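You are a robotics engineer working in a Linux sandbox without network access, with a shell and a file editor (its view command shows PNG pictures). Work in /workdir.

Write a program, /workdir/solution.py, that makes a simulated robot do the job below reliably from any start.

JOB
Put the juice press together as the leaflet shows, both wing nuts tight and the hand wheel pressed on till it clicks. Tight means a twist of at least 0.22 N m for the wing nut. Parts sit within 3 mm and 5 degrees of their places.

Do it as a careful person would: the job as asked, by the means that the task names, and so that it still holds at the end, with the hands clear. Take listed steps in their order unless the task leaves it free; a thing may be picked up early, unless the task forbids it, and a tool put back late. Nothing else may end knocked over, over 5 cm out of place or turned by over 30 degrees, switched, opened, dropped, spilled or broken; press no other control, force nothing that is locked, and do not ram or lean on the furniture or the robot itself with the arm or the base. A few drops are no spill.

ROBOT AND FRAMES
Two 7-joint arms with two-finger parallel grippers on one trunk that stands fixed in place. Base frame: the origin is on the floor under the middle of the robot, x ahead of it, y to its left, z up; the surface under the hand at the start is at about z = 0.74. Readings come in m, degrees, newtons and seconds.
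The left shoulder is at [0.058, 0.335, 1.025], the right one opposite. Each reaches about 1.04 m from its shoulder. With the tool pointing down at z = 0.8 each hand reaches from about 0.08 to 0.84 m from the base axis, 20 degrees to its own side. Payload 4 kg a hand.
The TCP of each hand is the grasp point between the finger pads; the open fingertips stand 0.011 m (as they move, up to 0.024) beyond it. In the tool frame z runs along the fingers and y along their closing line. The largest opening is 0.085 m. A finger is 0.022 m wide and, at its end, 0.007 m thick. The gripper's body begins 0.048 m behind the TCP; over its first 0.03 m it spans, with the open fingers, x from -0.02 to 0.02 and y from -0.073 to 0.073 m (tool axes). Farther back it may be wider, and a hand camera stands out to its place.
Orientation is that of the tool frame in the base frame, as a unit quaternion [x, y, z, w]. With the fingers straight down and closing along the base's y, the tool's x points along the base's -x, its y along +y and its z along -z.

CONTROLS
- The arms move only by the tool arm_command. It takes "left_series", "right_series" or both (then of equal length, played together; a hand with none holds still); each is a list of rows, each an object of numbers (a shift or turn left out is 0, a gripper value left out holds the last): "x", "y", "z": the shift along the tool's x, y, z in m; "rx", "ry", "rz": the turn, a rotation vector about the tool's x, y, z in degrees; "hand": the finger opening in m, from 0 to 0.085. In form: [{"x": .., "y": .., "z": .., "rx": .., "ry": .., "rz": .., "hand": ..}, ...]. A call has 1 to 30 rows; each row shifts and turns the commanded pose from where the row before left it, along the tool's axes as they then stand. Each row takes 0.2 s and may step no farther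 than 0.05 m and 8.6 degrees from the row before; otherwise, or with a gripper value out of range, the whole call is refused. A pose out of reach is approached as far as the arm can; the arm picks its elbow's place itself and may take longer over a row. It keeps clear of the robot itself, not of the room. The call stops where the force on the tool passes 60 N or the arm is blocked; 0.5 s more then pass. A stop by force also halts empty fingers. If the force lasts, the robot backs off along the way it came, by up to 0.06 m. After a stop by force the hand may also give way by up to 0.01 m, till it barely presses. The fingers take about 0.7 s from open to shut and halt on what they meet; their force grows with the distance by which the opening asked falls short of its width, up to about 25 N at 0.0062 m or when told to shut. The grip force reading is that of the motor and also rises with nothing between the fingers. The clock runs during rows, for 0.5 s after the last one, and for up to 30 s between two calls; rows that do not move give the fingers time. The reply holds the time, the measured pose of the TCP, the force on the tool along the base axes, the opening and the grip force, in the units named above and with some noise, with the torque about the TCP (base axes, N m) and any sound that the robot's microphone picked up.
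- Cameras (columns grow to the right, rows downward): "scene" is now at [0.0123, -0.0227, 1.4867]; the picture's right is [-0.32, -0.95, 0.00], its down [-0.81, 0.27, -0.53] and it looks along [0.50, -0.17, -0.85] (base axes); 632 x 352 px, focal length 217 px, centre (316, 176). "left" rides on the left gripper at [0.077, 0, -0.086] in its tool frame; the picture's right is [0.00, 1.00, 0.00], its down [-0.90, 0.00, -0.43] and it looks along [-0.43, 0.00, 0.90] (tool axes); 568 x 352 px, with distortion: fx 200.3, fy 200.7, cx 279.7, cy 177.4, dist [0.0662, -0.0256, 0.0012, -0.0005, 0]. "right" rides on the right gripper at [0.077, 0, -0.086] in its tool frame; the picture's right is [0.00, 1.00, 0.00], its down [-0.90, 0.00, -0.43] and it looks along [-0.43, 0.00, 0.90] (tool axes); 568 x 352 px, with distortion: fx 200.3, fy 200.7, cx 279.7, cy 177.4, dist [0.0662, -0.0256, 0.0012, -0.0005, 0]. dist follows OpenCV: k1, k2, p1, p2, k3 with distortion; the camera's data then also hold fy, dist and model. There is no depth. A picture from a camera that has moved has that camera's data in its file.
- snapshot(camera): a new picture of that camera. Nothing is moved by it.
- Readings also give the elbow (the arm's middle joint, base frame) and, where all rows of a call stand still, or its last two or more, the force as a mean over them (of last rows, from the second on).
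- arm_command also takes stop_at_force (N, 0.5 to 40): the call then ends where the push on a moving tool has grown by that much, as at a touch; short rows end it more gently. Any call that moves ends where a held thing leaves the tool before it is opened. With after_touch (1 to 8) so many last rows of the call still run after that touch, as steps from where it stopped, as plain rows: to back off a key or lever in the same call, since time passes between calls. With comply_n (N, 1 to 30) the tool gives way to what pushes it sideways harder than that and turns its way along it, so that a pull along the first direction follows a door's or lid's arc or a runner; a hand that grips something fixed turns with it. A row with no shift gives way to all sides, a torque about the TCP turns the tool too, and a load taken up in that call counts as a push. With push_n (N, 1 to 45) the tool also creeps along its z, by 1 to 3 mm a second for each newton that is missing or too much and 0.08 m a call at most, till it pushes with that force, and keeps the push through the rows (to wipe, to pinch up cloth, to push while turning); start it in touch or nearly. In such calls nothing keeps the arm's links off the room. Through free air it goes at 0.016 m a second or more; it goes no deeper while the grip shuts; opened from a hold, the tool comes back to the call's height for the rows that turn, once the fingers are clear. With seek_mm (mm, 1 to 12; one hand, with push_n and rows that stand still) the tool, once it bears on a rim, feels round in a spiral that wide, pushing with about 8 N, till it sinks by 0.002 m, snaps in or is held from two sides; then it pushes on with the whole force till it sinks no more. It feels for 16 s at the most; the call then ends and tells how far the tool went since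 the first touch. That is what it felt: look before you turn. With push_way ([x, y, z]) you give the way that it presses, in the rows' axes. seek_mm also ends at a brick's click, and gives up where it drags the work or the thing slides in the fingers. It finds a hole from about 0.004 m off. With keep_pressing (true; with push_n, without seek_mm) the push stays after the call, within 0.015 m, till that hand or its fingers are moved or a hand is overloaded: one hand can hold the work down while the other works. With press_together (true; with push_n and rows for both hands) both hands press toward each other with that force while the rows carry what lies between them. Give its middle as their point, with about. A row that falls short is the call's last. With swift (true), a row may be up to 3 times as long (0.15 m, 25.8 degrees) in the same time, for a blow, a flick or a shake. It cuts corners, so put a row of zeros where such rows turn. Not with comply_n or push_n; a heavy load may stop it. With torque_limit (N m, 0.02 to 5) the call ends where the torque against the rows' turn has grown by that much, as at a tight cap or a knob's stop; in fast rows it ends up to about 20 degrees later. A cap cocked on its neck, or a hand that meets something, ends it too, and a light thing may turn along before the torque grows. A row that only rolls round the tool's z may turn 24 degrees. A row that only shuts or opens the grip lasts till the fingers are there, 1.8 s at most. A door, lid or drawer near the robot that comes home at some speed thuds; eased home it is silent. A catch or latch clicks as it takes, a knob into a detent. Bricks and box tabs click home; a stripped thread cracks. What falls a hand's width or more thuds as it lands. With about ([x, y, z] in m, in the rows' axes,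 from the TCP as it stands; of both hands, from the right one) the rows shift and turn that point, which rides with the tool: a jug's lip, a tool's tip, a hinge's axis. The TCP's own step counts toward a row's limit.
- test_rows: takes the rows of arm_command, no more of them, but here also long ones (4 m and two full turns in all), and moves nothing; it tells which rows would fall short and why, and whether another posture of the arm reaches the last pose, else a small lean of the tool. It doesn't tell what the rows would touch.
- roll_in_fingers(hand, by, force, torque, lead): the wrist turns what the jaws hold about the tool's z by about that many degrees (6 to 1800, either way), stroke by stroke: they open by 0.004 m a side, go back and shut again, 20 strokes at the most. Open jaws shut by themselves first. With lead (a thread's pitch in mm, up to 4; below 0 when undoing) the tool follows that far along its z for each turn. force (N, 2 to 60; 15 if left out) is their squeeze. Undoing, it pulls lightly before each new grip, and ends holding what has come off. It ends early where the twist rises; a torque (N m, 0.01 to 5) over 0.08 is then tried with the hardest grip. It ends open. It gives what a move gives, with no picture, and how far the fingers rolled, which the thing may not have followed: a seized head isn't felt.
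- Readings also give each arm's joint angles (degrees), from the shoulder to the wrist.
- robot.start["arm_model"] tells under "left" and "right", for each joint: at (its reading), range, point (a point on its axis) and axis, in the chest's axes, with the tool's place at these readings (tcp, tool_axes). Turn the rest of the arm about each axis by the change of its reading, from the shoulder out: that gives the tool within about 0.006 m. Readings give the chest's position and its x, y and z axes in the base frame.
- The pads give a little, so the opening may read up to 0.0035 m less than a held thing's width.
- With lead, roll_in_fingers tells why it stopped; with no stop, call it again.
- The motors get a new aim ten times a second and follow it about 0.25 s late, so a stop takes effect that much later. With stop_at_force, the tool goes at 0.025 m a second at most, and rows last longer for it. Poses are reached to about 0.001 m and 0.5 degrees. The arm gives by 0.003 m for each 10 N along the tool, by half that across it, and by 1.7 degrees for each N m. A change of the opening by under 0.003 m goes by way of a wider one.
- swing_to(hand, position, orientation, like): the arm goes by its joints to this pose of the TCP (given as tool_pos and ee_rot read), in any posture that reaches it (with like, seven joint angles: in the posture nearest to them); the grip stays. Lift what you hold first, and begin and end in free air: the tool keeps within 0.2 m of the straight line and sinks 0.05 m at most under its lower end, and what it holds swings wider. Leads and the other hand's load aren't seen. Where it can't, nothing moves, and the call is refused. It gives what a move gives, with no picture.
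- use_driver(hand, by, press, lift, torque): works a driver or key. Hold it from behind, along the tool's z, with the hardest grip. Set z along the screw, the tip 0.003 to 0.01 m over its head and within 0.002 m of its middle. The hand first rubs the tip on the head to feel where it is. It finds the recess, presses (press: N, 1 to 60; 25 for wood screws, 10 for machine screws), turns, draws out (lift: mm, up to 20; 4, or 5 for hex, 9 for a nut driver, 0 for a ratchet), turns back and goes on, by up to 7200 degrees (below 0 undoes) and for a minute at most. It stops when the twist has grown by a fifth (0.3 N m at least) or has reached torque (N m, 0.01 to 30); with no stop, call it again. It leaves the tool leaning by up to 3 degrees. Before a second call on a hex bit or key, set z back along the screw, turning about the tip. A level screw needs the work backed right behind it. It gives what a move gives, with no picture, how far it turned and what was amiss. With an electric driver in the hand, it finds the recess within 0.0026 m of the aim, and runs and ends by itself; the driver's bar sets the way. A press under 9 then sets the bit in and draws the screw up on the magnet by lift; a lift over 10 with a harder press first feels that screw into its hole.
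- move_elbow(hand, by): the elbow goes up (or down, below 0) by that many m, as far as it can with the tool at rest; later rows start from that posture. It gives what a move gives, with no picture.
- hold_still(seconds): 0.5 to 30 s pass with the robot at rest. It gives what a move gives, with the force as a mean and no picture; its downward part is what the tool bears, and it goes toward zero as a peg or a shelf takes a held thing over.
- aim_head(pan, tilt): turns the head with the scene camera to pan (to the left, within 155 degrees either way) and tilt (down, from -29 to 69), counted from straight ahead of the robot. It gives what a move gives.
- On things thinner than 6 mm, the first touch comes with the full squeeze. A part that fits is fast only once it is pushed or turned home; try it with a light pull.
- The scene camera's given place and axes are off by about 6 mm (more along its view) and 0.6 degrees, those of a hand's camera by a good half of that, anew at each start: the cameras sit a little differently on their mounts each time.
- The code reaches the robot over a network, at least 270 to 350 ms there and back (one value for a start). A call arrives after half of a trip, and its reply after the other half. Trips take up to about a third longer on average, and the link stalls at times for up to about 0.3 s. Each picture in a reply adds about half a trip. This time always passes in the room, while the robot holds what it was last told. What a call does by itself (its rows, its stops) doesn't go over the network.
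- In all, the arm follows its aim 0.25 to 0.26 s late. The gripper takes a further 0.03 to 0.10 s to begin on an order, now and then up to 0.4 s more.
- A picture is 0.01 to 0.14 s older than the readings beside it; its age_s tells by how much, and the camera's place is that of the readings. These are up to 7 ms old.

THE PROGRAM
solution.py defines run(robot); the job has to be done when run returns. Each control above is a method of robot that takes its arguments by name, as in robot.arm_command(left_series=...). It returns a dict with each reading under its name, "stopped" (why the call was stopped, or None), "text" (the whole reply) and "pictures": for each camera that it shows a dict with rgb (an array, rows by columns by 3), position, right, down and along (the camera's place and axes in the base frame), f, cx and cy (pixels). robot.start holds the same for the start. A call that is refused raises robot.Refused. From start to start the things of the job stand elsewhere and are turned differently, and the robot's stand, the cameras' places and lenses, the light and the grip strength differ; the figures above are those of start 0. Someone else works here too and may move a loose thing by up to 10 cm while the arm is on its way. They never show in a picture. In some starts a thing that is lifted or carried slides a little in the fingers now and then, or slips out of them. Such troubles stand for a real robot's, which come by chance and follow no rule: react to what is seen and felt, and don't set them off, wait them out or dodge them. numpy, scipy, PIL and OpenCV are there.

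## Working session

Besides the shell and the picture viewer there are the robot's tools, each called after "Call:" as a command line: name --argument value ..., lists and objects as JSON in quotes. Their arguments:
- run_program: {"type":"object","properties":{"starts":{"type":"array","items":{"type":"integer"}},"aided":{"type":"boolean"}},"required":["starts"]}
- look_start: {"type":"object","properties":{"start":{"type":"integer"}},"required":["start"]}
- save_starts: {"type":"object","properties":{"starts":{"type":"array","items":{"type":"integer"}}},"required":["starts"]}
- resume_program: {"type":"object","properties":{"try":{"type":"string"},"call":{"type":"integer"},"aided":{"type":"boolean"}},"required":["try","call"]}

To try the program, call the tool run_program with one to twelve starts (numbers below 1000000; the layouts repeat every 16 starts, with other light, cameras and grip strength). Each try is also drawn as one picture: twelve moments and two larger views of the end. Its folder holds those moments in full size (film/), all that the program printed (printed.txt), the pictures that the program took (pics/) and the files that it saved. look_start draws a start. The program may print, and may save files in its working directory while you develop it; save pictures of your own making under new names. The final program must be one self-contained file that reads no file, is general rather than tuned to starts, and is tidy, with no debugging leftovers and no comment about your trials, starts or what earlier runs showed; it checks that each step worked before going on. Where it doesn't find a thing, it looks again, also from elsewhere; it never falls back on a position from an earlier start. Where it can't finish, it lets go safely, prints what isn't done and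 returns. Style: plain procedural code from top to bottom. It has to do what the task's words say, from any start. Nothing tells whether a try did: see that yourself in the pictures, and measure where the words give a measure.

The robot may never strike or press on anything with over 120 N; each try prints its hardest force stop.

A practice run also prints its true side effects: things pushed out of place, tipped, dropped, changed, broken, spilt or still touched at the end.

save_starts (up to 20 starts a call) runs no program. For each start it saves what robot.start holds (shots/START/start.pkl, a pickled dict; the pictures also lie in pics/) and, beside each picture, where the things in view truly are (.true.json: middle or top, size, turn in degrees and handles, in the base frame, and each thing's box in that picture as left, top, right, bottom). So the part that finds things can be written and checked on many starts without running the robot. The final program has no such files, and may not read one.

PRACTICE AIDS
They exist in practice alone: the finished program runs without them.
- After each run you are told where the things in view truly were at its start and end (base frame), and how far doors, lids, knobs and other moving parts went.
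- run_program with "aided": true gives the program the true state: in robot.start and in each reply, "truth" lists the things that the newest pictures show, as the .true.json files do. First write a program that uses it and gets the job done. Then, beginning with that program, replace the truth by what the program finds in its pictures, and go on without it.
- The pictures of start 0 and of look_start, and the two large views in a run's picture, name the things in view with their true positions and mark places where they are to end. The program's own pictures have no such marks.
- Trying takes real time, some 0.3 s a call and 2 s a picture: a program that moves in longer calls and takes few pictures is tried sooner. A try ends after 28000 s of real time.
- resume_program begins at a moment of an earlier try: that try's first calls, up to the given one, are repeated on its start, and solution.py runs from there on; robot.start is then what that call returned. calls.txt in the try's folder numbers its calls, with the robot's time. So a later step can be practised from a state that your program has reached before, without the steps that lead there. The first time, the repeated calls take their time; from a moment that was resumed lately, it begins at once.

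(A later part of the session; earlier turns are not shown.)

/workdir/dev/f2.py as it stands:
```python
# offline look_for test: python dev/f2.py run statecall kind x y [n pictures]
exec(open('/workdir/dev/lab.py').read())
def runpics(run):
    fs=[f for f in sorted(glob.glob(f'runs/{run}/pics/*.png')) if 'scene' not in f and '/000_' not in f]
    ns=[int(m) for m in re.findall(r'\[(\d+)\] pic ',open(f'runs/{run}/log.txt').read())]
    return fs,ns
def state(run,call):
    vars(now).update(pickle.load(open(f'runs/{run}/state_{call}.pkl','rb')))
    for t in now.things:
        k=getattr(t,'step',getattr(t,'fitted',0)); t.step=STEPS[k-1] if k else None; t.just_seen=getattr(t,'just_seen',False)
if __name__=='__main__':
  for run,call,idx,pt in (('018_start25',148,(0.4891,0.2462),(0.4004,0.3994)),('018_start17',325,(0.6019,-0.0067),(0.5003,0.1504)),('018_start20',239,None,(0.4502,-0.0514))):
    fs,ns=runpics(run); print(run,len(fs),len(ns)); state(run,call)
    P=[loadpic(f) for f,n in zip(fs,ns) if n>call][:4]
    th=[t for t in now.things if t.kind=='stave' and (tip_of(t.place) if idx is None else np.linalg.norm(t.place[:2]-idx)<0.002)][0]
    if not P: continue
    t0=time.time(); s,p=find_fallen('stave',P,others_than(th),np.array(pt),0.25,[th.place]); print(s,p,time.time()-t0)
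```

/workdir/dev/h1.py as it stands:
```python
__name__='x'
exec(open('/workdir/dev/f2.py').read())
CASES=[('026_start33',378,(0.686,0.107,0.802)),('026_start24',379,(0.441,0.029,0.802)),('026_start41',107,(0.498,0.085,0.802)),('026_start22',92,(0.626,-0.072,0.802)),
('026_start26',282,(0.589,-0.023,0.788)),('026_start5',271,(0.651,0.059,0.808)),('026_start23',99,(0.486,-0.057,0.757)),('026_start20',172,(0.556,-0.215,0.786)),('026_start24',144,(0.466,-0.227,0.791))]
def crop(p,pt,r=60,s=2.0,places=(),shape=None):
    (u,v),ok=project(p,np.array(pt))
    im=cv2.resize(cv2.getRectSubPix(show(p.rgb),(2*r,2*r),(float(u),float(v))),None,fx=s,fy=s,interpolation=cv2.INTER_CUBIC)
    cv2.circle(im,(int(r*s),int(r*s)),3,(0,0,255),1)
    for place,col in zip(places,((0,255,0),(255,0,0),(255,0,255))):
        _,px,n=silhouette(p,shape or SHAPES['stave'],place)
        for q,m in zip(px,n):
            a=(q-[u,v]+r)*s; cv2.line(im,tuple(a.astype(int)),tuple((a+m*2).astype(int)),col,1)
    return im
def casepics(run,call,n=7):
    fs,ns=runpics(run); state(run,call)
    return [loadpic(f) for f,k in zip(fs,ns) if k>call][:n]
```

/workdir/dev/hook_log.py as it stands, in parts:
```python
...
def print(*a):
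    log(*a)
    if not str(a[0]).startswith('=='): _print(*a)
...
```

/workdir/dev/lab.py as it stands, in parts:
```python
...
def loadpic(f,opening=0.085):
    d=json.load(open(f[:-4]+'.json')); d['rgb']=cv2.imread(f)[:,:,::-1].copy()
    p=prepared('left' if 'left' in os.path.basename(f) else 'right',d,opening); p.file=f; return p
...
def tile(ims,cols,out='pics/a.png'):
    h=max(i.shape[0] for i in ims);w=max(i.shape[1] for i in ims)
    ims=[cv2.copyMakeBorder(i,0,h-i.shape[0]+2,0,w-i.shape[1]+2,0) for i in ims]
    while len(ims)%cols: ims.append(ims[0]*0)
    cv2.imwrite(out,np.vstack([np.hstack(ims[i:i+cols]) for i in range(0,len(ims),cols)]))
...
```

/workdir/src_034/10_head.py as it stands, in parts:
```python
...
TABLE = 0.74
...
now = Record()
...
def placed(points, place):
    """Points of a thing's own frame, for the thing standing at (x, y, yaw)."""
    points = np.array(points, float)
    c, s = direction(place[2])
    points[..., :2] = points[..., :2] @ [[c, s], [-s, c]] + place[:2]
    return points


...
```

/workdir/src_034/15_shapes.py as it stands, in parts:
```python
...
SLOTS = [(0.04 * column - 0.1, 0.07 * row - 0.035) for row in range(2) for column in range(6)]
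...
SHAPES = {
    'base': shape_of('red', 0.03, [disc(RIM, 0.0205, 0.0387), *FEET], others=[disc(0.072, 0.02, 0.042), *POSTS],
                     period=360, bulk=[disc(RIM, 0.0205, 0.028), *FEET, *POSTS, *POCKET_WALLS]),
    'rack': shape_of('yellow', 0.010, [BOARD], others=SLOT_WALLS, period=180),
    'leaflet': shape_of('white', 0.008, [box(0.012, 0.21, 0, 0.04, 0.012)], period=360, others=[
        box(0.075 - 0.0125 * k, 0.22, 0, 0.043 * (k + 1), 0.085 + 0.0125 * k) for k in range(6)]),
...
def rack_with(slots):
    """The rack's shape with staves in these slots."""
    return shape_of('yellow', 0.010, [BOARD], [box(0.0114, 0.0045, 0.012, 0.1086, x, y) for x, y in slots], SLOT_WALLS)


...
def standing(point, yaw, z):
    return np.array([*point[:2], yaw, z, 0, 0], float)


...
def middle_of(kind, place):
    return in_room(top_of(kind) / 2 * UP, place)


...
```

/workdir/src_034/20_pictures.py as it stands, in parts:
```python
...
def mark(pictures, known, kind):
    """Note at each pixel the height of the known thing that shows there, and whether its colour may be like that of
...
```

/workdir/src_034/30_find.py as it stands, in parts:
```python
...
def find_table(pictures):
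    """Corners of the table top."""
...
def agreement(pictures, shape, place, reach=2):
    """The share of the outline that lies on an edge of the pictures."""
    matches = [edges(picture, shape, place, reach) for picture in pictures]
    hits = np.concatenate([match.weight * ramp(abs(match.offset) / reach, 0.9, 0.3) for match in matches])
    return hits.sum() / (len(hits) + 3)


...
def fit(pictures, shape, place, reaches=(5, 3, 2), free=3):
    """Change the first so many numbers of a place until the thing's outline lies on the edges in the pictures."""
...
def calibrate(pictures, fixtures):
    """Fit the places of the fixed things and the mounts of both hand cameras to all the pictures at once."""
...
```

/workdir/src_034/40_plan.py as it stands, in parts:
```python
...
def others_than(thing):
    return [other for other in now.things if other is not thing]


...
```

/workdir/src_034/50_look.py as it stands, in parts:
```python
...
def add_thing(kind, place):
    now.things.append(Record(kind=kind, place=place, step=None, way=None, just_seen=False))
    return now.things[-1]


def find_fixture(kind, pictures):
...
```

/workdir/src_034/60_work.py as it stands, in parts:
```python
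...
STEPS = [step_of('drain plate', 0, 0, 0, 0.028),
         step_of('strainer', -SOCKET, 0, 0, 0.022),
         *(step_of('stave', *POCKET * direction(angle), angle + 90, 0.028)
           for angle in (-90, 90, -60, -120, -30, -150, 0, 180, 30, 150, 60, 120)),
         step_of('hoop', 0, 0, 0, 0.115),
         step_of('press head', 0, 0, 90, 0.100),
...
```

Call:
run_program --starts '[200,201,202,203,204,205,206,207,208,209,210,211]'

```text
start 200: the program ran to its end; ended at 1076 s after 489 calls; force stops 0; side effects: none; picture: runs/034_start200/film.png
truly, at the start (base frame, m): drain plate middle [0.328, -0.13, 0.755], turned 36.0 degrees; juice strainer middle [0.369, 0.114, 0.757], turned 19.0 degrees; oak stave middle [0.444, 0.19, 0.802], turned -89.0 degrees; oak stave middle [0.445, 0.15, 0.802], turned -89.0 degrees; oak stave middle [0.445, 0.11, 0.802], turned -89.0 degrees; oak stave middle [0.446, 0.07, 0.802], turned -89.0 degrees; oak stave middle [0.447, 0.03, 0.802], turned -89.0 degrees; oak stave middle [0.448, -0.01, 0.802], turned -89.0 degrees; oak stave middle [0.514, 0.191, 0.802], turned -89.0 degrees; oak stave middle [0.515, 0.151, 0.802], turned -89.0 degrees; oak stave middle [0.515, 0.111, 0.802], turned -89.0 degrees; oak stave middle [0.516, 0.071, 0.802], turned -89.0 degrees; oak stave middle [0.517, 0.031, 0.802], turned -89.0 degrees; oak stave middle [0.518, -0.009, 0.802], turned -89.0 degrees; basket hoop middle [0.321, -0.505, 0.749], turned 81.0 degrees; press head middle [0.582, -0.501, 0.798], turned 84.0 degrees
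truly, at the end (base frame, m): drain plate middle [0.47, -0.209, 0.783], turned 16.0 degrees; juice strainer middle [0.364, -0.21, 0.779], turned -102.0 degrees; oak stave middle [0.502, -0.264, 0.818], turned -150.0 degrees; oak stave middle [0.439, -0.263, 0.818], turned 150.0 degrees; oak stave middle [0.524, -0.241, 0.818], turned -120.0 degrees; oak stave middle [0.417, -0.241, 0.818], turned -60.0 degrees; oak stave middle [0.408, -0.21, 0.818], turned -90.0 degrees; oak stave middle [0.502, -0.156, 0.818], turned 150.0 degrees; oak stave middle [0.471, -0.148, 0.818], turned -180.0 degrees; oak stave middle [0.439, -0.156, 0.818], turned -150.0 degrees; oak stave middle [0.532, -0.209, 0.818], turned -90.0 degrees; oak stave middle [0.524, -0.178, 0.818], turned 120.0 degrees; oak stave middle [0.417, -0.179, 0.818], turned -120.0 degrees; oak stave middle [0.47, -0.272, 0.818], turned 0.0 degrees; basket hoop middle [0.47, -0.209, 0.864], turned 172.0 degrees; press head middle [0.471, -0.21, 0.898], turned -90.0 degrees
The press is put together.

start 201: the program ran to its end; ended at 1336 s after 562 calls; force stops 0; side effects: none; picture: runs/034_start201/film.png
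truly, at the start (base frame, m): drain plate middle [0.352, 0.107, 0.755], turned 139.0 degrees; juice strainer middle [0.491, 0.323, 0.757], turned 164.0 degrees; oak stave middle [0.489, 0.245, 0.802], turned -87.0 degrees; oak stave middle [0.491, 0.205, 0.802], turned -87.0 degrees; oak stave middle [0.494, 0.165, 0.802], turned -87.0 degrees; oak stave middle [0.496, 0.125, 0.802], turned -87.0 degrees; oak stave middle [0.498, 0.085, 0.802], turned -87.0 degrees; oak stave middle [0.5, 0.045, 0.802], turned -87.0 degrees; oak stave middle [0.559, 0.249, 0.802], turned -87.0 degrees; oak stave middle [0.561, 0.209, 0.802], turned -87.0 degrees; oak stave middle [0.563, 0.169, 0.802], turned -87.0 degrees; oak stave middle [0.566, 0.129, 0.802], turned -87.0 degrees; oak stave middle [0.568, 0.089, 0.802], turned -87.0 degrees; oak stave middle [0.57, 0.049, 0.802], turned -87.0 degrees; basket hoop middle [0.367, -0.394, 0.749], turned -94.0 degrees; press head middle [0.561, -0.526, 0.798], turned -80.0 degrees
truly, at the end (base frame, m): drain plate middle [0.519, -0.16, 0.783], turned 94.0 degrees; juice strainer middle [0.414, -0.16, 0.779], turned 121.0 degrees; oak stave middle [0.52, -0.098, 0.818], turned -180.0 degrees; oak stave middle [0.466, -0.129, 0.818], turned -120.0 degrees; oak stave middle [0.551, -0.214, 0.818], turned -151.0 degrees; oak stave middle [0.489, -0.214, 0.818], turned 150.0 degrees; oak stave middle [0.574, -0.191, 0.818], turned -120.0 degrees; oak stave middle [0.52, -0.222, 0.818], turned 0.0 degrees; oak stave middle [0.489, -0.106, 0.818], turned 30.0 degrees; oak stave middle [0.458, -0.16, 0.818], turned -90.0 degrees; oak stave middle [0.466, -0.191, 0.818], turned -59.0 degrees; oak stave middle [0.582, -0.161, 0.818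], turned -90.0 degrees; basket hoop middle [0.52, -0.16, 0.864], turned -8.0 degrees; press head middle [0.521, -0.159, 0.898], turned 90.0 degrees; wing nut middle [0.52, -0.048, 0.939], turned 25.0 degrees; wing nut middle [0.52, -0.272, 0.939], turned -19.0 degrees
The press is put together.

start 202: the program ran to its end; ended at 1207 s after 513 calls; force stops 0; side effects: none; picture: runs/034_start202/film.png
truly, at the start (base frame, m): drain plate middle [0.41, 0.078, 0.755], turned 168.0 degrees; juice strainer middle [0.547, 0.245, 0.757], turned -12.0 degrees; oak stave middle [0.573, 0.124, 0.802], turned -77.0 degrees; oak stave middle [0.582, 0.085, 0.802], turned -77.0 degrees; oak stave middle [0.591, 0.046, 0.802], turned -77.0 degrees; oak stave middle [0.6, 0.007, 0.802], turned -77.0 degrees; oak stave middle [0.609, -0.032, 0.802], turned -77.0 degrees; oak stave middle [0.618, -0.071, 0.802], turned -77.0 degrees; oak stave middle [0.641, 0.139, 0.802], turned -77.0 degrees; oak stave middle [0.65, 0.101, 0.802], turned -77.0 degrees; oak stave middle [0.659, 0.062, 0.802], turned -77.0 degrees; oak stave middle [0.668, 0.023, 0.802], turned -77.0 degrees; oak stave middle [0.677, -0.016, 0.802], turned -77.0 degrees; oak stave middle [0.686, -0.055, 0.802], turned -77.0 degrees; basket hoop middle [0.438, -0.352, 0.749], turned -4.0 degrees; press head middle [0.662, -0.302, 0.798], turned 66.0 degrees
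truly, at the end (base frame, m): drain plate middle [0.57, -0.211, 0.783], turned 120.0 degrees; juice strainer middle [0.463, -0.209, 0.779], turned -20.0 degrees; oak stave middle [0.632, -0.21, 0.818], turned -90.0 degrees; oak stave middle [0.516, -0.241, 0.818], turned -60.0 degrees; oak stave middle [0.6, -0.262, 0.818], turned -150.0 degrees; oak stave middle [0.539, -0.263, 0.818], turned 150.0 degrees; oak stave middle [0.57, -0.271, 0.818], turned 0.0 degrees; oak stave middle [0.539, -0.156, 0.818], turned 30.0 degrees; oak stave middle [0.602, -0.155, 0.818], turned 150.0 degrees; oak stave middle [0.516, -0.179, 0.818], turned -120.0 degrees; oak stave middle [0.508, -0.21, 0.818], turned -90.0 degrees; oak stave middle [0.57, -0.148, 0.818], turned 0.0 degrees; basket hoop middle [0.57, -0.207, 0.864], turned 40.0 degrees; press head middle [0.571, -0.209, 0.898], turned 90.0 degrees; wing nut middle [0.57, -0.322, 0.939], turned -70.0 degrees; wing nut middle [0.57, -0.098, 0.939], turned -162.0 degrees
The press is put together.

start 203: the program ran to its end; ended at 1000 s after 441 calls; force stops 0; side effects: none; picture: runs/034_start203/film.png
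truly, at the start (base frame, m): drain plate middle [0.398, -0.132, 0.755], turned -29.0 degrees; juice strainer middle [0.297, 0.002, 0.757], turned -63.0 degrees; oak stave middle [0.474, 0.198, 0.802], turned -92.0 degrees; oak stave middle [0.473, 0.158, 0.802], turned -92.0 degrees; oak stave middle [0.471, 0.118, 0.802], turned -92.0 degrees; oak stave middle [0.47, 0.078, 0.802], turned -92.0 degrees; oak stave middle [0.469, 0.038, 0.802], turned -92.0 degrees; oak stave middle [0.468, -0.002, 0.802], turned -92.0 degrees; oak stave middle [0.544, 0.197, 0.802], turned -92.0 degrees; oak stave middle [0.542, 0.157, 0.802], turned -92.0 degrees; oak stave middle [0.541, 0.117, 0.802], turned -92.0 degrees; oak stave middle [0.54, 0.077, 0.802], turned -92.0 degrees; oak stave middle [0.539, 0.037, 0.802], turned -92.0 degrees; oak stave middle [0.538, -0.003, 0.802], turned -92.0 degrees; basket hoop middle [0.326, -0.43, 0.749], turned 104.0 degrees; press head middle [0.593, -0.425, 0.798], turned 97.0 degrees
truly, at the end (base frame, m): drain plate middle [0.471, -0.21, 0.783], turned -42.0 degrees; juice strainer middle [0.363, -0.209, 0.779], turned -117.0 degrees; oak stave middle [0.438, -0.156, 0.818], turned -150.0 degrees; oak stave middle [0.501, -0.263, 0.818], turned -150.0 degrees; oak stave middle [0.439, -0.263, 0.818], turned 150.0 degrees; oak stave middle [0.523, -0.24, 0.818], turned -120.0 degrees; oak stave middle [0.532, -0.21, 0.818], turned -90.0 degrees; oak stave middle [0.501, -0.156, 0.818], turned 150.0 degrees; oak stave middle [0.417, -0.179, 0.818], turned -120.0 degrees; oak stave middle [0.416, -0.242, 0.818], turned -60.0 degrees; oak stave middle [0.408, -0.21, 0.818], turned -90.0 degrees; oak stave middle [0.47, -0.272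, 0.818], turned 0.0 degrees; basket hoop middle [0.47, -0.209, 0.864], turned -151.0 degrees; press head middle [0.471, -0.209, 0.898], turned -90.0 degrees; wing nut middle [0.47, -0.322, 0.939], turned 174.0 degrees; wing nut middle [0.47, -0.098, 0.939], turned -161.0 degrees
The press is put together.

start 204: the program ran to its end; ended at 1036 s after 457 calls; force stops 0; side effects: none; picture: runs/034_start204/film.png
truly, at the start (base frame, m): drain plate middle [0.287, 0.222, 0.755], turned -117.0 degrees; juice strainer middle [0.292, -0.121, 0.757], turned 13.0 degrees; oak stave middle [0.44, 0.184, 0.802], turned -102.0 degrees; oak stave middle [0.431, 0.145, 0.802], turned -102.0 degrees; oak stave middle [0.423, 0.106, 0.802], turned -102.0 degrees; oak stave middle [0.414, 0.067, 0.802], turned -102.0 degrees; oak stave middle [0.406, 0.028, 0.802], turned -102.0 degrees; oak stave middle [0.397, -0.011, 0.802], turned -102.0 degrees; oak stave middle [0.508, 0.17, 0.802], turned -102.0 degrees; oak stave middle [0.5, 0.13, 0.802], turned -102.0 degrees; oak stave middle [0.491, 0.091, 0.802], turned -102.0 degrees; oak stave middle [0.483, 0.052, 0.802], turned -102.0 degrees; oak stave middle [0.474, 0.013, 0.802], turned -102.0 degrees; oak stave middle [0.466, -0.026, 0.802], turned -102.0 degrees; basket hoop middle [0.305, -0.366, 0.749], turned -126.0 degrees; press head middle [0.508, -0.525, 0.798], turned -95.0 degrees
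truly, at the end (base frame, m): drain plate middle [0.47, -0.21, 0.783], turned -177.0 degrees; juice strainer middle [0.364, -0.211, 0.779], turned -31.0 degrees; oak stave middle [0.502, -0.264, 0.818], turned -150.0 degrees; oak stave middle [0.439, -0.264, 0.818], turned 150.0 degrees; oak stave middle [0.524, -0.241, 0.818], turned -120.0 degrees; oak stave middle [0.416, -0.241, 0.818], turned -60.0 degrees; oak stave middle [0.524, -0.179, 0.818], turned 120.0 degrees; oak stave middle [0.408, -0.21, 0.818], turned -90.0 degrees; oak stave middle [0.439, -0.156, 0.818], turned -150.0 degrees; oak stave middle [0.532, -0.21, 0.818], turned -90.0 degrees; oak stave middle [0.502, -0.156, 0.818], turned 150.0 degrees; oak stave middle [0.417, -0.18, 0.818], turned -120.0 degrees; oak stave middle [0.471, -0.272, 0.818], turned 0.0 degrees; oak stave middle [0.47, -0.148, 0.818], turned 0.0 degrees; basket hoop middle [0.471, -0.21, 0.864], turned -50.0 degrees; press head middle [0.471, -0.211, 0.898], turned 90.0 degrees
The press is put together.

start 205: the program ran to its end; ended at 1016 s after 465 calls; force stops 0; side effects: none; picture: runs/034_start205/film.png
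truly, at the start (base frame, m): drain plate middle [0.436, 0.092, 0.755], turned -106.0 degrees; juice strainer middle [0.371, -0.078, 0.757], turned -150.0 degrees; oak stave middle [0.555, 0.145, 0.802], turned -90.0 degrees; oak stave middle [0.555, 0.105, 0.802], turned -90.0 degrees; oak stave middle [0.555, 0.065, 0.802], turned -90.0 degrees; oak stave middle [0.555, 0.025, 0.802], turned -90.0 degrees; oak stave middle [0.555, -0.015, 0.802], turned -90.0 degrees; oak stave middle [0.555, -0.055, 0.802], turned -90.0 degrees; oak stave middle [0.625, 0.145, 0.802], turned -90.0 degrees; oak stave middle [0.625, 0.105, 0.802], turned -90.0 degrees; oak stave middle [0.625, 0.065, 0.802], turned -90.0 degrees; oak stave middle [0.625, 0.025, 0.802], turned -90.0 degrees; oak stave middle [0.625, -0.015, 0.802], turned -90.0 degrees; oak stave middle [0.625, -0.055, 0.802], turned -90.0 degrees; basket hoop middle [0.525, -0.491, 0.749], turned 148.0 degrees; press head middle [0.713, -0.675, 0.798], turned 97.0 degrees
truly, at the end (base frame, m): drain plate middle [0.569, -0.259, 0.783], turned -135.0 degrees; juice strainer middle [0.464, -0.26, 0.779], turned 168.0 degrees; oak stave middle [0.624, -0.229, 0.818], turned 120.0 degrees; oak stave middle [0.602, -0.313, 0.818], turned -150.0 degrees; oak stave middle [0.539, -0.314, 0.818], turned 150.0 degrees; oak stave middle [0.517, -0.291, 0.818], turned -60.0 degrees; oak stave middle [0.57, -0.321, 0.818], turned 0.0 degrees; oak stave middle [0.539, -0.206, 0.818], turned -150.0 degrees; oak stave middle [0.601, -0.206, 0.818], turned -30.0 degrees; oak stave middle [0.516, -0.229, 0.818], turned -120.0 degrees; oak stave middle [0.508, -0.26, 0.818], turned -90.0 degrees; oak stave middle [0.632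, -0.26, 0.818], turned -90.0 degrees; oak stave middle [0.57, -0.198, 0.818], turned 0.0 degrees; basket hoop middle [0.57, -0.259, 0.864], turned -167.0 degrees; press head middle [0.57, -0.261, 0.898], turned -90.0 degrees; wing nut middle [0.57, -0.148, 0.939], turned 11.0 degrees
The press is put together.

start 206: the program ran to its end; ended at 1080 s after 475 calls; force stops 0; side effects: none; picture: runs/034_start206/film.png
truly, at the start (base frame, m): drain plate middle [0.359, 0.036, 0.755], turned -79.0 degrees; juice strainer middle [0.318, -0.172, 0.757], turned -175.0 degrees; oak stave middle [0.462, 0.239, 0.802], turned -87.0 degrees; oak stave middle [0.464, 0.199, 0.802], turned -87.0 degrees; oak stave middle [0.467, 0.159, 0.802], turned -87.0 degrees; oak stave middle [0.469, 0.119, 0.802], turned -87.0 degrees; oak stave middle [0.471, 0.079, 0.802], turned -87.0 degrees; oak stave middle [0.473, 0.039, 0.802], turned -87.0 degrees; oak stave middle [0.532, 0.243, 0.802], turned -87.0 degrees; oak stave middle [0.534, 0.203, 0.802], turned -87.0 degrees; oak stave middle [0.537, 0.163, 0.802], turned -87.0 degrees; oak stave middle [0.539, 0.123, 0.802], turned -87.0 degrees; oak stave middle [0.541, 0.083, 0.802], turned -87.0 degrees; oak stave middle [0.543, 0.043, 0.802], turned -87.0 degrees; basket hoop middle [0.371, -0.429, 0.749], turned 123.0 degrees; press head middle [0.597, -0.364, 0.798], turned -83.0 degrees
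truly, at the end (base frame, m): drain plate middle [0.47, -0.209, 0.783], turned -113.0 degrees; juice strainer middle [0.363, -0.21, 0.779], turned -115.0 degrees; oak stave middle [0.439, -0.156, 0.818], turned 30.0 degrees; oak stave middle [0.524, -0.179, 0.818], turned 120.0 degrees; oak stave middle [0.5, -0.263, 0.818], turned -150.0 degrees; oak stave middle [0.439, -0.264, 0.818], turned 150.0 degrees; oak stave middle [0.524, -0.241, 0.818], turned -120.0 degrees; oak stave middle [0.417, -0.241, 0.818], turned -60.0 degrees; oak stave middle [0.47, -0.148, 0.818], turned -180.0 degrees; oak stave middle [0.416, -0.18, 0.818], turned -120.0 degrees; oak stave middle [0.408, -0.21, 0.818], turned -90.0 degrees; oak stave middle [0.532, -0.21, 0.818], turned -90.0 degrees; oak stave middle [0.47, -0.272, 0.818], turned 0.0 degrees; basket hoop middle [0.47, -0.209, 0.864], turned 139.0 degrees; press head middle [0.47, -0.209, 0.898], turned 90.0 degrees; wing nut middle [0.47, -0.098, 0.939], turned 11.0 degrees
The press is put together.

start 207: the program ran to its end; ended at 967 s after 454 calls; force stops 0; side effects: none; picture: runs/034_start207/film.png
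truly, at the start (base frame, m): drain plate middle [0.34, 0.136, 0.755], turned -122.0 degrees; juice strainer middle [0.354, -0.197, 0.757], turned -64.0 degrees; oak stave middle [0.477, 0.182, 0.802], turned -58.0 degrees; oak stave middle [0.498, 0.148, 0.802], turned -58.0 degrees; oak stave middle [0.52, 0.114, 0.802], turned -58.0 degrees; oak stave middle [0.541, 0.08, 0.802], turned -58.0 degrees; oak stave middle [0.562, 0.046, 0.802], turned -58.0 degrees; oak stave middle [0.583, 0.012, 0.802], turned -58.0 degrees; oak stave middle [0.537, 0.219, 0.802], turned -58.0 degrees; oak stave middle [0.558, 0.185, 0.802], turned -58.0 degrees; oak stave middle [0.579, 0.151, 0.802], turned -58.0 degrees; oak stave middle [0.6, 0.117, 0.802], turned -58.0 degrees; oak stave middle [0.621, 0.083, 0.802], turned -58.0 degrees; oak stave middle [0.643, 0.049, 0.802], turned -58.0 degrees; basket hoop middle [0.352, -0.36, 0.749], turned 161.0 degrees; press head middle [0.656, -0.526, 0.798], turned 142.0 degrees
truly, at the end (base frame, m): drain plate middle [0.471, -0.159, 0.783], turned -157.0 degrees; juice strainer middle [0.364, -0.16, 0.779], turned -132.0 degrees; oak stave middle [0.524, -0.19, 0.818], turned -120.0 degrees; oak stave middle [0.502, -0.214, 0.818], turned -150.0 degrees; oak stave middle [0.532, -0.159, 0.818], turned -90.0 degrees; oak stave middle [0.408, -0.16, 0.818], turned -90.0 degrees; oak stave middle [0.416, -0.191, 0.818], turned -60.0 degrees; oak stave middle [0.439, -0.214, 0.818], turned -30.0 degrees; oak stave middle [0.47, -0.223, 0.818], turned -180.0 degrees; oak stave middle [0.47, -0.097, 0.818], turned -180.0 degrees; oak stave middle [0.439, -0.106, 0.818], turned 30.0 degrees; oak stave middle [0.501, -0.106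, 0.818], turned -30.0 degrees; oak stave middle [0.416, -0.129, 0.818], turned -120.0 degrees; oak stave middle [0.523, -0.129, 0.818], turned -60.0 degrees; basket hoop middle [0.47, -0.161, 0.864], turned 147.0 degrees; press head middle [0.471, -0.16, 0.898], turned -90.0 degrees
The press is put together.

start 208: the program ran to its end; ended at 1080 s after 493 calls; force stops 0; side effects: none; picture: runs/034_start208/film.png
truly, at the start (base frame, m): drain plate middle [0.311, 0.102, 0.755], turned 132.0 degrees; juice strainer middle [0.473, 0.278, 0.757], turned 44.0 degrees; oak stave middle [0.464, 0.09, 0.802], turned -62.0 degrees; oak stave middle [0.482, 0.055, 0.802], turned -62.0 degrees; oak stave middle [0.501, 0.02, 0.802], turned -62.0 degrees; oak stave middle [0.52, -0.016, 0.802], turned -62.0 degrees; oak stave middle [0.539, -0.051, 0.802], turned -62.0 degrees; oak stave middle [0.558, -0.086, 0.802], turned -62.0 degrees; oak stave middle [0.525, 0.123, 0.802], turned -62.0 degrees; oak stave middle [0.544, 0.088, 0.802], turned -62.0 degrees; oak stave middle [0.563, 0.052, 0.802], turned -62.0 degrees; oak stave middle [0.582, 0.017, 0.802], turned -62.0 degrees; oak stave middle [0.601, -0.018, 0.802], turned -62.0 degrees; oak stave middle [0.619, -0.053, 0.802], turned -62.0 degrees; basket hoop middle [0.311, -0.398, 0.749], turned 9.0 degrees; press head middle [0.536, -0.463, 0.798], turned 61.0 degrees
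truly, at the end (base frame, m): drain plate middle [0.471, -0.26, 0.783], turned 85.0 degrees; juice strainer middle [0.363, -0.26, 0.779], turned 47.0 degrees; oak stave middle [0.502, -0.313, 0.818], turned -150.0 degrees; oak stave middle [0.524, -0.29, 0.818], turned -120.0 degrees; oak stave middle [0.532, -0.26, 0.818], turned -90.0 degrees; oak stave middle [0.524, -0.229, 0.818], turned 120.0 degrees; oak stave middle [0.417, -0.23, 0.818], turned -120.0 degrees; oak stave middle [0.47, -0.322, 0.818], turned -1.0 degrees; oak stave middle [0.439, -0.313, 0.818], turned 150.0 degrees; oak stave middle [0.416, -0.29, 0.818], turned -60.0 degrees; oak stave middle [0.409, -0.26, 0.818], turned -90.0 degrees; oak stave middle [0.439, -0.207, 0.818], turned -150.0 degrees; oak stave middle [0.47, -0.198, 0.818], turned 0.0 degrees; basket hoop middle [0.471, -0.26, 0.864], turned 22.0 degrees; press head middle [0.47, -0.26, 0.898], turned 90.0 degrees; wing nut middle [0.47, -0.372, 0.939], turned 1.0 degrees
The press is put together.

start 209: the program ran to its end; ended at 1101 s after 480 calls; force stops 0; side effects: none; picture: runs/034_start209/film.png
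truly, at the start (base frame, m): drain plate middle [0.382, 0.157, 0.755], turned 49.0 degrees; juice strainer middle [0.463, 0.284, 0.757], turned 99.0 degrees; oak stave middle [0.571, 0.238, 0.802], turned -72.0 degrees; oak stave middle [0.583, 0.2, 0.802], turned -72.0 degrees; oak stave middle [0.595, 0.162, 0.802], turned -72.0 degrees; oak stave middle [0.607, 0.124, 0.802], turned -72.0 degrees; oak stave middle [0.62, 0.086, 0.802], turned -72.0 degrees; oak stave middle [0.632, 0.048, 0.802], turned -72.0 degrees; oak stave middle [0.637, 0.26, 0.802], turned -72.0 degrees; oak stave middle [0.649, 0.221, 0.802], turned -72.0 degrees; oak stave middle [0.662, 0.183, 0.802], turned -72.0 degrees; oak stave middle [0.674, 0.145, 0.802], turned -72.0 degrees; oak stave middle [0.686, 0.107, 0.802], turned -72.0 degrees; oak stave middle [0.699, 0.069, 0.802], turned -72.0 degrees; basket hoop middle [0.406, -0.276, 0.749], turned -8.0 degrees; press head middle [0.642, -0.483, 0.798], turned -138.0 degrees
truly, at the end (base frame, m): drain plate middle [0.521, -0.109, 0.783], turned 29.0 degrees; juice strainer middle [0.413, -0.109, 0.779], turned 91.0 degrees; oak stave middle [0.52, -0.047, 0.818], turned -180.0 degrees; oak stave middle [0.467, -0.079, 0.818], turned -120.0 degrees; oak stave middle [0.458, -0.11, 0.818], turned -90.0 degrees; oak stave middle [0.467, -0.141, 0.818], turned -60.0 degrees; oak stave middle [0.49, -0.163, 0.818], turned -30.0 degrees; oak stave middle [0.55, -0.163, 0.818], turned -150.0 degrees; oak stave middle [0.521, -0.171, 0.818], turned -180.0 degrees; oak stave middle [0.489, -0.057, 0.818], turned 30.0 degrees; oak stave middle [0.574, -0.141, 0.818], turned -120.0 degrees; basket hoop middle [0.52, -0.109,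 0.864], turned 46.0 degrees; press head middle [0.521, -0.11, 0.898], turned -90.0 degrees; wing nut middle [0.52, 0.002, 0.939], turned 28.0 degrees; wing nut middle [0.52, -0.222, 0.939], turned 7.0 degrees; hand wheel middle [0.521, -0.11, 0.96], turned 60.0 degrees
The press is put together.

start 210: the program ran to its end; ended at 1109 s after 486 calls; force stops 0; side effects: none; picture: runs/034_start210/film.png
truly, at the start (base frame, m): drain plate middle [0.288, 0.223, 0.755], turned 94.0 degrees; juice strainer middle [0.504, -0.023, 0.757], turned -111.0 degrees; oak stave middle [0.468, 0.274, 0.802], turned -95.0 degrees; oak stave middle [0.465, 0.234, 0.802], turned -95.0 degrees; oak stave middle [0.462, 0.194, 0.802], turned -95.0 degrees; oak stave middle [0.459, 0.154, 0.802], turned -95.0 degrees; oak stave middle [0.456, 0.114, 0.802], turned -95.0 degrees; oak stave middle [0.452, 0.074, 0.802], turned -95.0 degrees; oak stave middle [0.538, 0.268, 0.802], turned -95.0 degrees; oak stave middle [0.535, 0.228, 0.802], turned -95.0 degrees; oak stave middle [0.532, 0.188, 0.802], turned -95.0 degrees; oak stave middle [0.528, 0.148, 0.802], turned -95.0 degrees; oak stave middle [0.525, 0.109, 0.802], turned -95.0 degrees; oak stave middle [0.522, 0.069, 0.802], turned -95.0 degrees; basket hoop middle [0.324, -0.293, 0.749], turned -95.0 degrees; press head middle [0.501, -0.41, 0.798], turned -105.0 degrees
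truly, at the end (base frame, m): drain plate middle [0.47, -0.16, 0.783], turned 68.0 degrees; juice strainer middle [0.363, -0.161, 0.779], turned -75.0 degrees; oak stave middle [0.501, -0.106, 0.818], turned -30.0 degrees; oak stave middle [0.524, -0.191, 0.818], turned -120.0 degrees; oak stave middle [0.502, -0.213, 0.818], turned -150.0 degrees; oak stave middle [0.439, -0.214, 0.818], turned 150.0 degrees; oak stave middle [0.417, -0.191, 0.818], turned -60.0 degrees; oak stave middle [0.47, -0.222, 0.818], turned -180.0 degrees; oak stave middle [0.439, -0.106, 0.818], turned 30.0 degrees; oak stave middle [0.416, -0.129, 0.818], turned -120.0 degrees; oak stave middle [0.523, -0.129, 0.818], turned -60.0 degrees; oak stave middle [0.532, -0.16, 0.818], turned -90.0 degrees; oak stave middle [0.409, -0.16, 0.818], turned -90.0 degrees; basket hoop middle [0.471, -0.161, 0.864], turned -124.0 degrees; press head middle [0.471, -0.16, 0.898], turned -90.0 degrees; wing nut middle [0.47, -0.048, 0.939], turned 25.0 degrees
The press is put together.

start 211: the program ran to its end; ended at 1066 s after 486 calls; force stops 0; side effects: none; picture: runs/034_start211/film.png
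truly, at the start (base frame, m): drain plate middle [0.29, 0.117, 0.755], turned -132.0 degrees; juice strainer middle [0.451, 0.253, 0.757], turned -177.0 degrees; oak stave middle [0.576, 0.127, 0.802], turned -95.0 degrees; oak stave middle [0.573, 0.087, 0.802], turned -95.0 degrees; oak stave middle [0.57, 0.047, 0.802], turned -95.0 degrees; oak stave middle [0.567, 0.008, 0.802], turned -95.0 degrees; oak stave middle [0.563, -0.032, 0.802], turned -95.0 degrees; oak stave middle [0.56, -0.072, 0.802], turned -95.0 degrees; oak stave middle [0.646, 0.122, 0.802], turned -95.0 degrees; oak stave middle [0.643, 0.082, 0.802], turned -95.0 degrees; oak stave middle [0.64, 0.042, 0.802], turned -95.0 degrees; oak stave middle [0.636, 0.002, 0.802], turned -95.0 degrees; oak stave middle [0.633, -0.038, 0.802], turned -95.0 degrees; oak stave middle [0.63, -0.078, 0.802], turned -95.0 degrees; basket hoop middle [0.35, -0.36, 0.749], turned -87.0 degrees; press head middle [0.565, -0.476, 0.798], turned 66.0 degrees
truly, at the end (base frame, m): drain plate middle [0.47, -0.209, 0.783], turned -177.0 degrees; juice strainer middle [0.364, -0.21, 0.779], turned -164.0 degrees; oak stave middle [0.417, -0.241, 0.818], turned -60.0 degrees; oak stave middle [0.501, -0.264, 0.818], turned -150.0 degrees; oak stave middle [0.439, -0.264, 0.818], turned 150.0 degrees; oak stave middle [0.524, -0.24, 0.818], turned -120.0 degrees; oak stave middle [0.47, -0.272, 0.818], turned 0.0 degrees; oak stave middle [0.44, -0.157, 0.818], turned 30.0 degrees; oak stave middle [0.417, -0.179, 0.818], turned -120.0 degrees; oak stave middle [0.408, -0.21, 0.818], turned -90.0 degrees; oak stave middle [0.524, -0.179, 0.818], turned 120.0 degrees; oak stave middle [0.47, -0.148,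 0.818], turned 0.0 degrees; basket hoop middle [0.47, -0.211, 0.864], turned -86.0 degrees; press head middle [0.47, -0.209, 0.898], turned 90.0 degrees; wing nut middle [0.47, -0.098, 0.939], turned -76.0 degrees; wing nut middle [0.47, -0.322, 0.939], turned -22.0 degrees
The press is put together.
```

```bash
cd /workdir; ls runs/034_start202 runs/034_start202/film; head -5 runs/034_start202/calls.txt | cut -c1-200; grep -c . runs/034_start202/calls.txt; for r in runs/034_*; do echo $r $(grep -c snapshot $r/calls.txt) $(grep -ci 'left the tool' $r/calls.txt) $(grep -ci thud $r/calls.txt); done; python -c "
from PIL import Image; print(Image.open('runs/034_start202/film.png').size)"
```

```text
runs/034_start202:
calls.txt
film
film.png
pics
printed.txt
solution.py

runs/034_start202/film:
00_0s.png
01_41s.png
02_92s.png
03_148s.png
04_215s.png
05_304s.png
06_382s.png
07_538s.png
08_744s.png
09_925s.png
10_1083s.png
11_1207s.png
1 7.7 s swing_to
2 15.8 s swing_to
3 17.9 s arm_command
4 18.3 s snapshot
5 21.8 s arm_command
513
runs/034_start200 40 0 0
runs/034_start201 58 0 0
runs/034_start202 53 0 0
runs/034_start203 38 0 0
runs/034_start204 37 0 0
runs/034_start205 41 0 0
runs/034_start206 39 0 0
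runs/034_start207 38 0 0
runs/034_start208 49 0 0
runs/034_start209 46 0 0
runs/034_start210 41 0 0
runs/034_start211 42 0 0
(1280, 1000)
```

View /workdir/runs/034_start202/film.png

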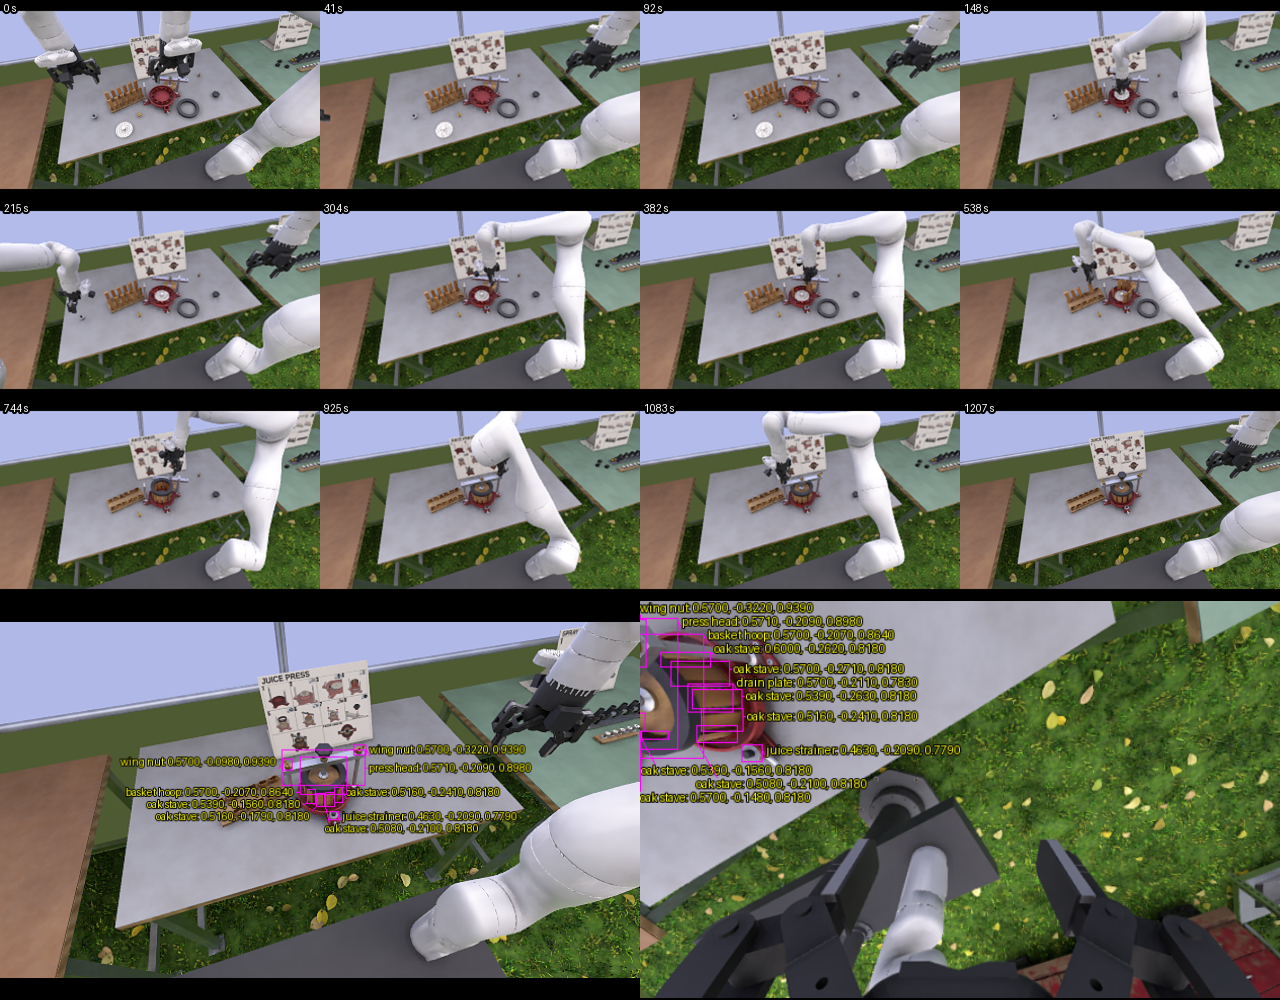

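```bash
cd /workdir; awk '$2>690 && $2<960' runs/034_start202/calls.txt | awk '{printf "%s:%s:%s ", $1,$2,substr($4,1,4)}'; echo; ls runs/034_start202/pics | grep png | tr '\n' ' '; cat dev/lab.py | head -50
```

```text
283:690.6:arm_ 284:692.3:arm_ 285:693.4:arm_ 286:699.5:arm_ 287:700.8:arm_ 288:706.1:swin 289:707.4:arm_ 290:710.7:arm_ 291:711.1:snap 292:712.8:arm_ 293:715.3:arm_ 294:716.9:arm_ 295:718.4:arm_ 296:719.7:arm_ 297:723.4:arm_ 298:724.6:arm_ 299:725.7:arm_ 300:726.8:arm_ 301:728.7:arm_ 302:730.8:arm_ 303:731.9:arm_ 304:736.6:arm_ 305:737.0:snap 306:743.3:arm_ 307:743.6:snap 308:747.4:arm_ 309:748.5:arm_ 310:750.2:arm_ 311:751.6:arm_ 312:752.7:arm_ 313:754.0:arm_ 314:755.1:arm_ 315:759.4:arm_ 316:759.7:snap 317:766.2:arm_ 318:766.6:snap 319:770.3:arm_ 320:771.4:arm_ 321:773.1:arm_ 322:774.5:arm_ 323:775.7:arm_ 324:776.9:arm_ 325:778.0:arm_ 326:782.3:arm_ 327:782.6:snap 328:788.9:arm_ 329:789.2:snap 330:793.0:arm_ 331:794.0:arm_ 332:795.8:arm_ 333:797.2:arm_ 334:798.3:arm_ 335:799.4:arm_ 336:800.6:arm_ 337:801.7:arm_ 338:806.5:arm_ 339:806.9:snap 340:813.2:arm_ 341:813.6:snap 342:816.1:arm_ 343:816.7:snap 344:818.5:arm_ 345:819.6:arm_ 346:822.6:arm_ 347:824.1:arm_ 348:825.4:arm_ 349:826.9:arm_ 350:827.9:arm_ 351:831.1:arm_ 352:832.4:arm_ 353:834.8:arm_ 354:841.1:arm_ 355:842.2:arm_ 356:843.9:arm_ 357:845.2:arm_ 358:851.1:arm_ 359:851.4:snap 360:857.5:arm_ 361:857.9:snap 362:862.4:arm_ 363:862.8:snap 364:864.7:arm_ 365:867.0:arm_ 366:868.8:arm_ 367:870.3:arm_ 368:871.4:arm_ 369:876.9:arm_ 370:878.5:arm_ 371:879.9:arm_ 372:882.4:arm_ 373:884.9:arm_ 374:887.3:arm_ 375:889.7:arm_ 376:891.8:arm_ 377:896.0:arm_ 378:897.0:arm_ 379:898.6:arm_ 380:901.7:arm_ 381:906.4:arm_ 382:907.5:arm_ 383:909.0:arm_ 384:912.1:arm_ 385:917.5:arm_ 386:919.3:arm_ 387:921.5:arm_ 388:924.6:arm_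 389:929.4:arm_ 390:930.4:arm_ 391:931.9:arm_ 392:935.1:arm_ 393:939.3:arm_ 394:940.4:arm_ 395:941.9:arm_ 396:945.1:arm_ 397:949.8:arm_ 398:950.9:arm_ 399:952.4:arm_ 400:955.5:arm_ 
000_left.png 000_right.png 000_scene.png 006_right.png 009_right.png 011_right.png 014_right.png 022_left.png 024_left.png 027_left.png 029_left.png 032_left.png 034_left.png 037_left.png 039_left.png 042_left.png 044_left.png 047_left.png 049_left.png 053_right.png 056_right.png 058_right.png 061_right.png 063_right.png 066_right.png 068_right.png 071_right.png 087_right.png 089_right.png 093_left.png 104_left.png 106_left.png 108_left.png 111_left.png 115_left.png 117_left.png 119_left.png 122_left.png 125_left.png 142_right.png 145_right.png 336_right.png 350_right.png 352_right.png 362_right.png 364_right.png 373_right.png 376_right.png 386_right.png 388_right.png 390_right.png 407_right.png 409_right.png 411_right.png 482_right.png 554_right.png import glob,re,json,sys,pickle,os,time
os.chdir('/workdir')
exec(''.join(open(f).read() for f in sorted(glob.glob('/workdir/src/*.py'))))
np.set_printoptions(precision=4,suppress=True,linewidth=190)
def reset():
    now.mount={h:np.zeros(8) for h in HANDS}; now.grey={h:np.full(3,150.) for h in HANDS}
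reset()
def loadpic(f,opening=0.085):
    d=json.load(open(f[:-4]+'.json')); d['rgb']=cv2.imread(f)[:,:,::-1].copy()
    p=prepared('left' if 'left' in os.path.basename(f) else 'right',d,opening); p.file=f; return p
def pics(s):
    return [loadpic(f) for f in sorted(glob.glob(f'data/{s}/pics/*.png')) if '000_' not in f and 'scene' not in f]
STARTS=[0]+list(range(2,16))
def truth(s):
    T={}
    for f in glob.glob(f'shots/{s%16}/pics/*.true.json'):
        for t in json.load(open(f))['things']:
            T.setdefault(t['name'],[])
            if not any(np.linalg.norm(np.array(t['centre'])-u['centre'])<0.01 for u in T[t['name']]): T[t['name']].append(t)
    return T
def show(i): return (np.clip(i*150,0,255)).astype(np.uint8)[...,::-1].copy()
def tile(ims,cols,out='pics/a.png'):
    h=max(i.shape[0] for i in ims);w=max(i.shape[1] for i in ims)
    ims=[cv2.copyMakeBorder(i,0,h-i.shape[0]+2,0,w-i.shape[1]+2,0) for i in ims]
    while len(ims)%cols: ims.append(ims[0]*0)
    cv2.imwrite(out,np.vstack([np.hstack(ims[i:i+cols]) for i in range(0,len(ims),cols)]))
def label(i,t): cv2.putText(i,str(t),(4,14),0,0.5,(0,255,255),1); return i
```

```bash
cd /workdir; export OMP_NUM_THREADS=1; cat > dev/r4.py <<'E'
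exec(open('/workdir/dev/h1.py').read())
run=sys.argv[1]; B=[float(x) for x in sys.argv[2:4]]
fs=[f for f in sorted(glob.glob(f'runs/{run}/pics/*.png')) if 'scene' not in f and '/000_' not in f]
P=[loadpic(f) for f in fs]
now.things=[]; now.table=find_table(P[:8]); 
now.base=find_fixture('base',P[:8]); find_fixture('leaflet',P[:8]); now.rack=find_fixture('rack',P[:8])
calibrate(P[:23],[(now.base,SHAPES['base']),(now.rack,rack_with(SLOTS))])
print(now.base.place,now.mount)
for st in STEPS[:14]: add_thing(st.kind,standing(placed(st.point,now.base.place),now.base.place[2]+st.yaw,TABLE+st.height))
st=STEPS[14]; hoop=add_thing('hoop',standing(placed(st.point,now.base.place),0,TABLE+st.height))
ims=[]
Q=[p for p in P[23:] if abs(p.position[2]-1.085)<0.02]
for a,b in zip(Q[::2],Q[1::2]):
    mark([a,b],others_than(hoop),'hoop')
    pl=fit([a,b],SHAPES['hoop'],hoop.place,(8,5,3,2),2)
    pl6=fit([a,b],SHAPES['hoop'],pl,(3,2),6)
    print(a.file[-13:],np.round((pl-hoop.place)[:2]*1000,1),'abs',np.round((pl[:2]-B)*1000,1),round(agreement([a,b],SHAPES['hoop'],pl),2),pl6)
    ims+= [crop(p,middle_of('hoop',pl),90,1.6,[pl],SHAPES['hoop']) for p in (a,b)]
tile(ims,4)
E
python dev/r4.py 034_start202 0.57 -0.21
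```

```text
[ 0.5711 -0.2098 -0.0263  0.74    0.      0.    ] {'right': array([-0.0001, -0.0002,  0.0002, -0.068 , -0.225 , -0.1089, -0.0003, -0.0006]), 'left': array([-0.0001, -0.001 , -0.0008,  0.0419,  0.053 ,  0.1357,  0.0003,  0.0006])}
350_right.png [ 2.1 -0.4] abs [ 3.2 -0.2] 0.81 [ 0.5736 -0.2107  0.5586  0.8551  3.5391  2.612 ]
362_right.png [ 0.9 -1.2] abs [ 2. -1.] 0.82 [ 0.5726 -0.211  -0.375   0.8549  0.1529  4.2303]
373_right.png [ 1.  -0.7] abs [ 2.  -0.6] 0.8 [ 0.5728 -0.2108  0.1631  0.8553  1.6185  5.1472]
386_right.png [-0.3  1.1] abs [0.8 1.3] 0.83 [ 0.5714 -0.2091  0.1781  0.8547  2.7973  4.171 ]
407_right.png [-0.5  2.4] abs [0.6 2.6] 0.72 [ 0.5715 -0.2076 -0.4473  0.8546  1.0701  5.1221]
```

```bash
cd /workdir; cat > dev/ends.py <<'E'
import sys,glob,cv2,numpy as np
ims=[]
for d in sorted(glob.glob(f'/workdir/runs/{sys.argv[1]}_*')):
    im=cv2.imread(sorted(glob.glob(d+'/film/11_*'))[0]).astype(int)
    b,g,r=im[...,0],im[...,1],im[...,2]
    m=((r>1.7*g+10)&(r>1.5*b+10)).astype(np.uint8); m[:, :150]=0; m[:,480:]=0; m[300:]=0
    m=cv2.dilate(m,np.ones((9,9)))
    n,l,s,c=cv2.connectedComponentsWithStats(m); k=1+s[1:,4].argmax(); x,y=c[k]
    cr=cv2.getRectSubPix(im.astype(np.uint8),(130,110),(float(x),float(y)-22))
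    cr=cv2.resize(cr,None,fx=2.6,fy=2.6,interpolation=cv2.INTER_CUBIC); cv2.putText(cr,d.split('start')[1],(4,18),0,0.6,(0,255,255),2); ims.append(cr)
while len(ims)%4: ims.append(ims[0]*0)
cv2.imwrite('/workdir/pics/a.png',np.vstack([np.hstack(ims[i:i+4]) for i in range(0,len(ims),4)]))
E
python dev/ends.py 034; grep -ah 'off_place hoop\|^== .*\(head\|nut\)' runs/03[123]*/log.txt | awk '/^==/{k=$4} /off_place/{if(k=="press")print}' | cut -c1-90 | head -30
```

```text
   # off_place hoop [ 0.4 -0. ] TRUTH [[0.57, -0.26, 0.864]]
   # off_place hoop [-0.8 -1.7] TRUTH [[0.469, -0.211, 0.864]]
   # off_place hoop [ 0.4 -0.6] TRUTH [[0.471, -0.21, 0.864]]
   # off_place hoop [ 0.6 -0.7] TRUTH [[0.471, -0.21, 0.864]]
   # off_place hoop [1.7 1. ] TRUTH [[0.572, -0.209, 0.864]]
   # off_place hoop [ 1.3 -1.4] TRUTH [[0.572, -0.211, 0.864]]
   # off_place hoop [ 0.3 -0.5] TRUTH [[0.571, -0.211, 0.864]]
   # off_place hoop [2. 2.] TRUTH [[0.472, -0.208, 0.864]]
   # off_place hoop [1.3 0.3] TRUTH [[0.472, -0.21, 0.864]]
   # off_place hoop [0.7 0.2] TRUTH [[0.471, -0.21, 0.864]]
   # off_place hoop [0.6 0.3] TRUTH [[0.471, -0.21, 0.864]]
   # off_place hoop [2.4 2. ] TRUTH [[0.522, -0.158, 0.864]]
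   # off_place hoop [-5.2 -7.6] TRUTH [[0.513, -0.166, 0.87]]
   # off_place hoop [1.2 0.1] TRUTH [[0.521, -0.16, 0.864]]
   # off_place hoop [1.  1.5] TRUTH [[0.521, -0.159, 0.864]]
   # off_place hoop [0.6 1.2] TRUTH [[0.521, -0.159, 0.864]]
   # off_place hoop [-0.4  0.7] TRUTH [[0.52, -0.159, 0.864]]
   # off_place hoop [-1.5 -1.6] TRUTH [[0.568, -0.212, 0.864]]
   # off_place hoop [-0.9 -0.8] TRUTH [[0.569, -0.211, 0.864]]
   # off_place hoop [-0.2  1.1] TRUTH [[0.57, -0.209, 0.864]]
   # off_place hoop [-0.   1.6] TRUTH [[0.57, -0.209, 0.864]]
   # off_place hoop [0.9 1.9] TRUTH [[0.471, -0.208, 0.864]]
   # off_place hoop [-0.2  0.8] TRUTH [[0.47, -0.209, 0.864]]
   # off_place hoop [-2.3  1.6] TRUTH [[0.468, -0.208, 0.864]]
   # off_place hoop [-2.4  1.6] TRUTH [[0.468, -0.208, 0.864]]
   # off_place hoop [0.7 0.7] TRUTH [[0.471, -0.209, 0.864]]
   # off_place hoop [1.2 1.1] TRUTH [[0.471, -0.209, 0.864]]
   # off_place hoop [ 2.1 -5.2] TRUTH [[0.47, -0.213, 0.87]]
   # off_place hoop [ 7.3 -2.7] TRUTH [[0.477, -0.212, 0.864]]
   # off_place hoop [-1.2  1.3] TRUTH [[0.469, -0.208, 0.864]]
```

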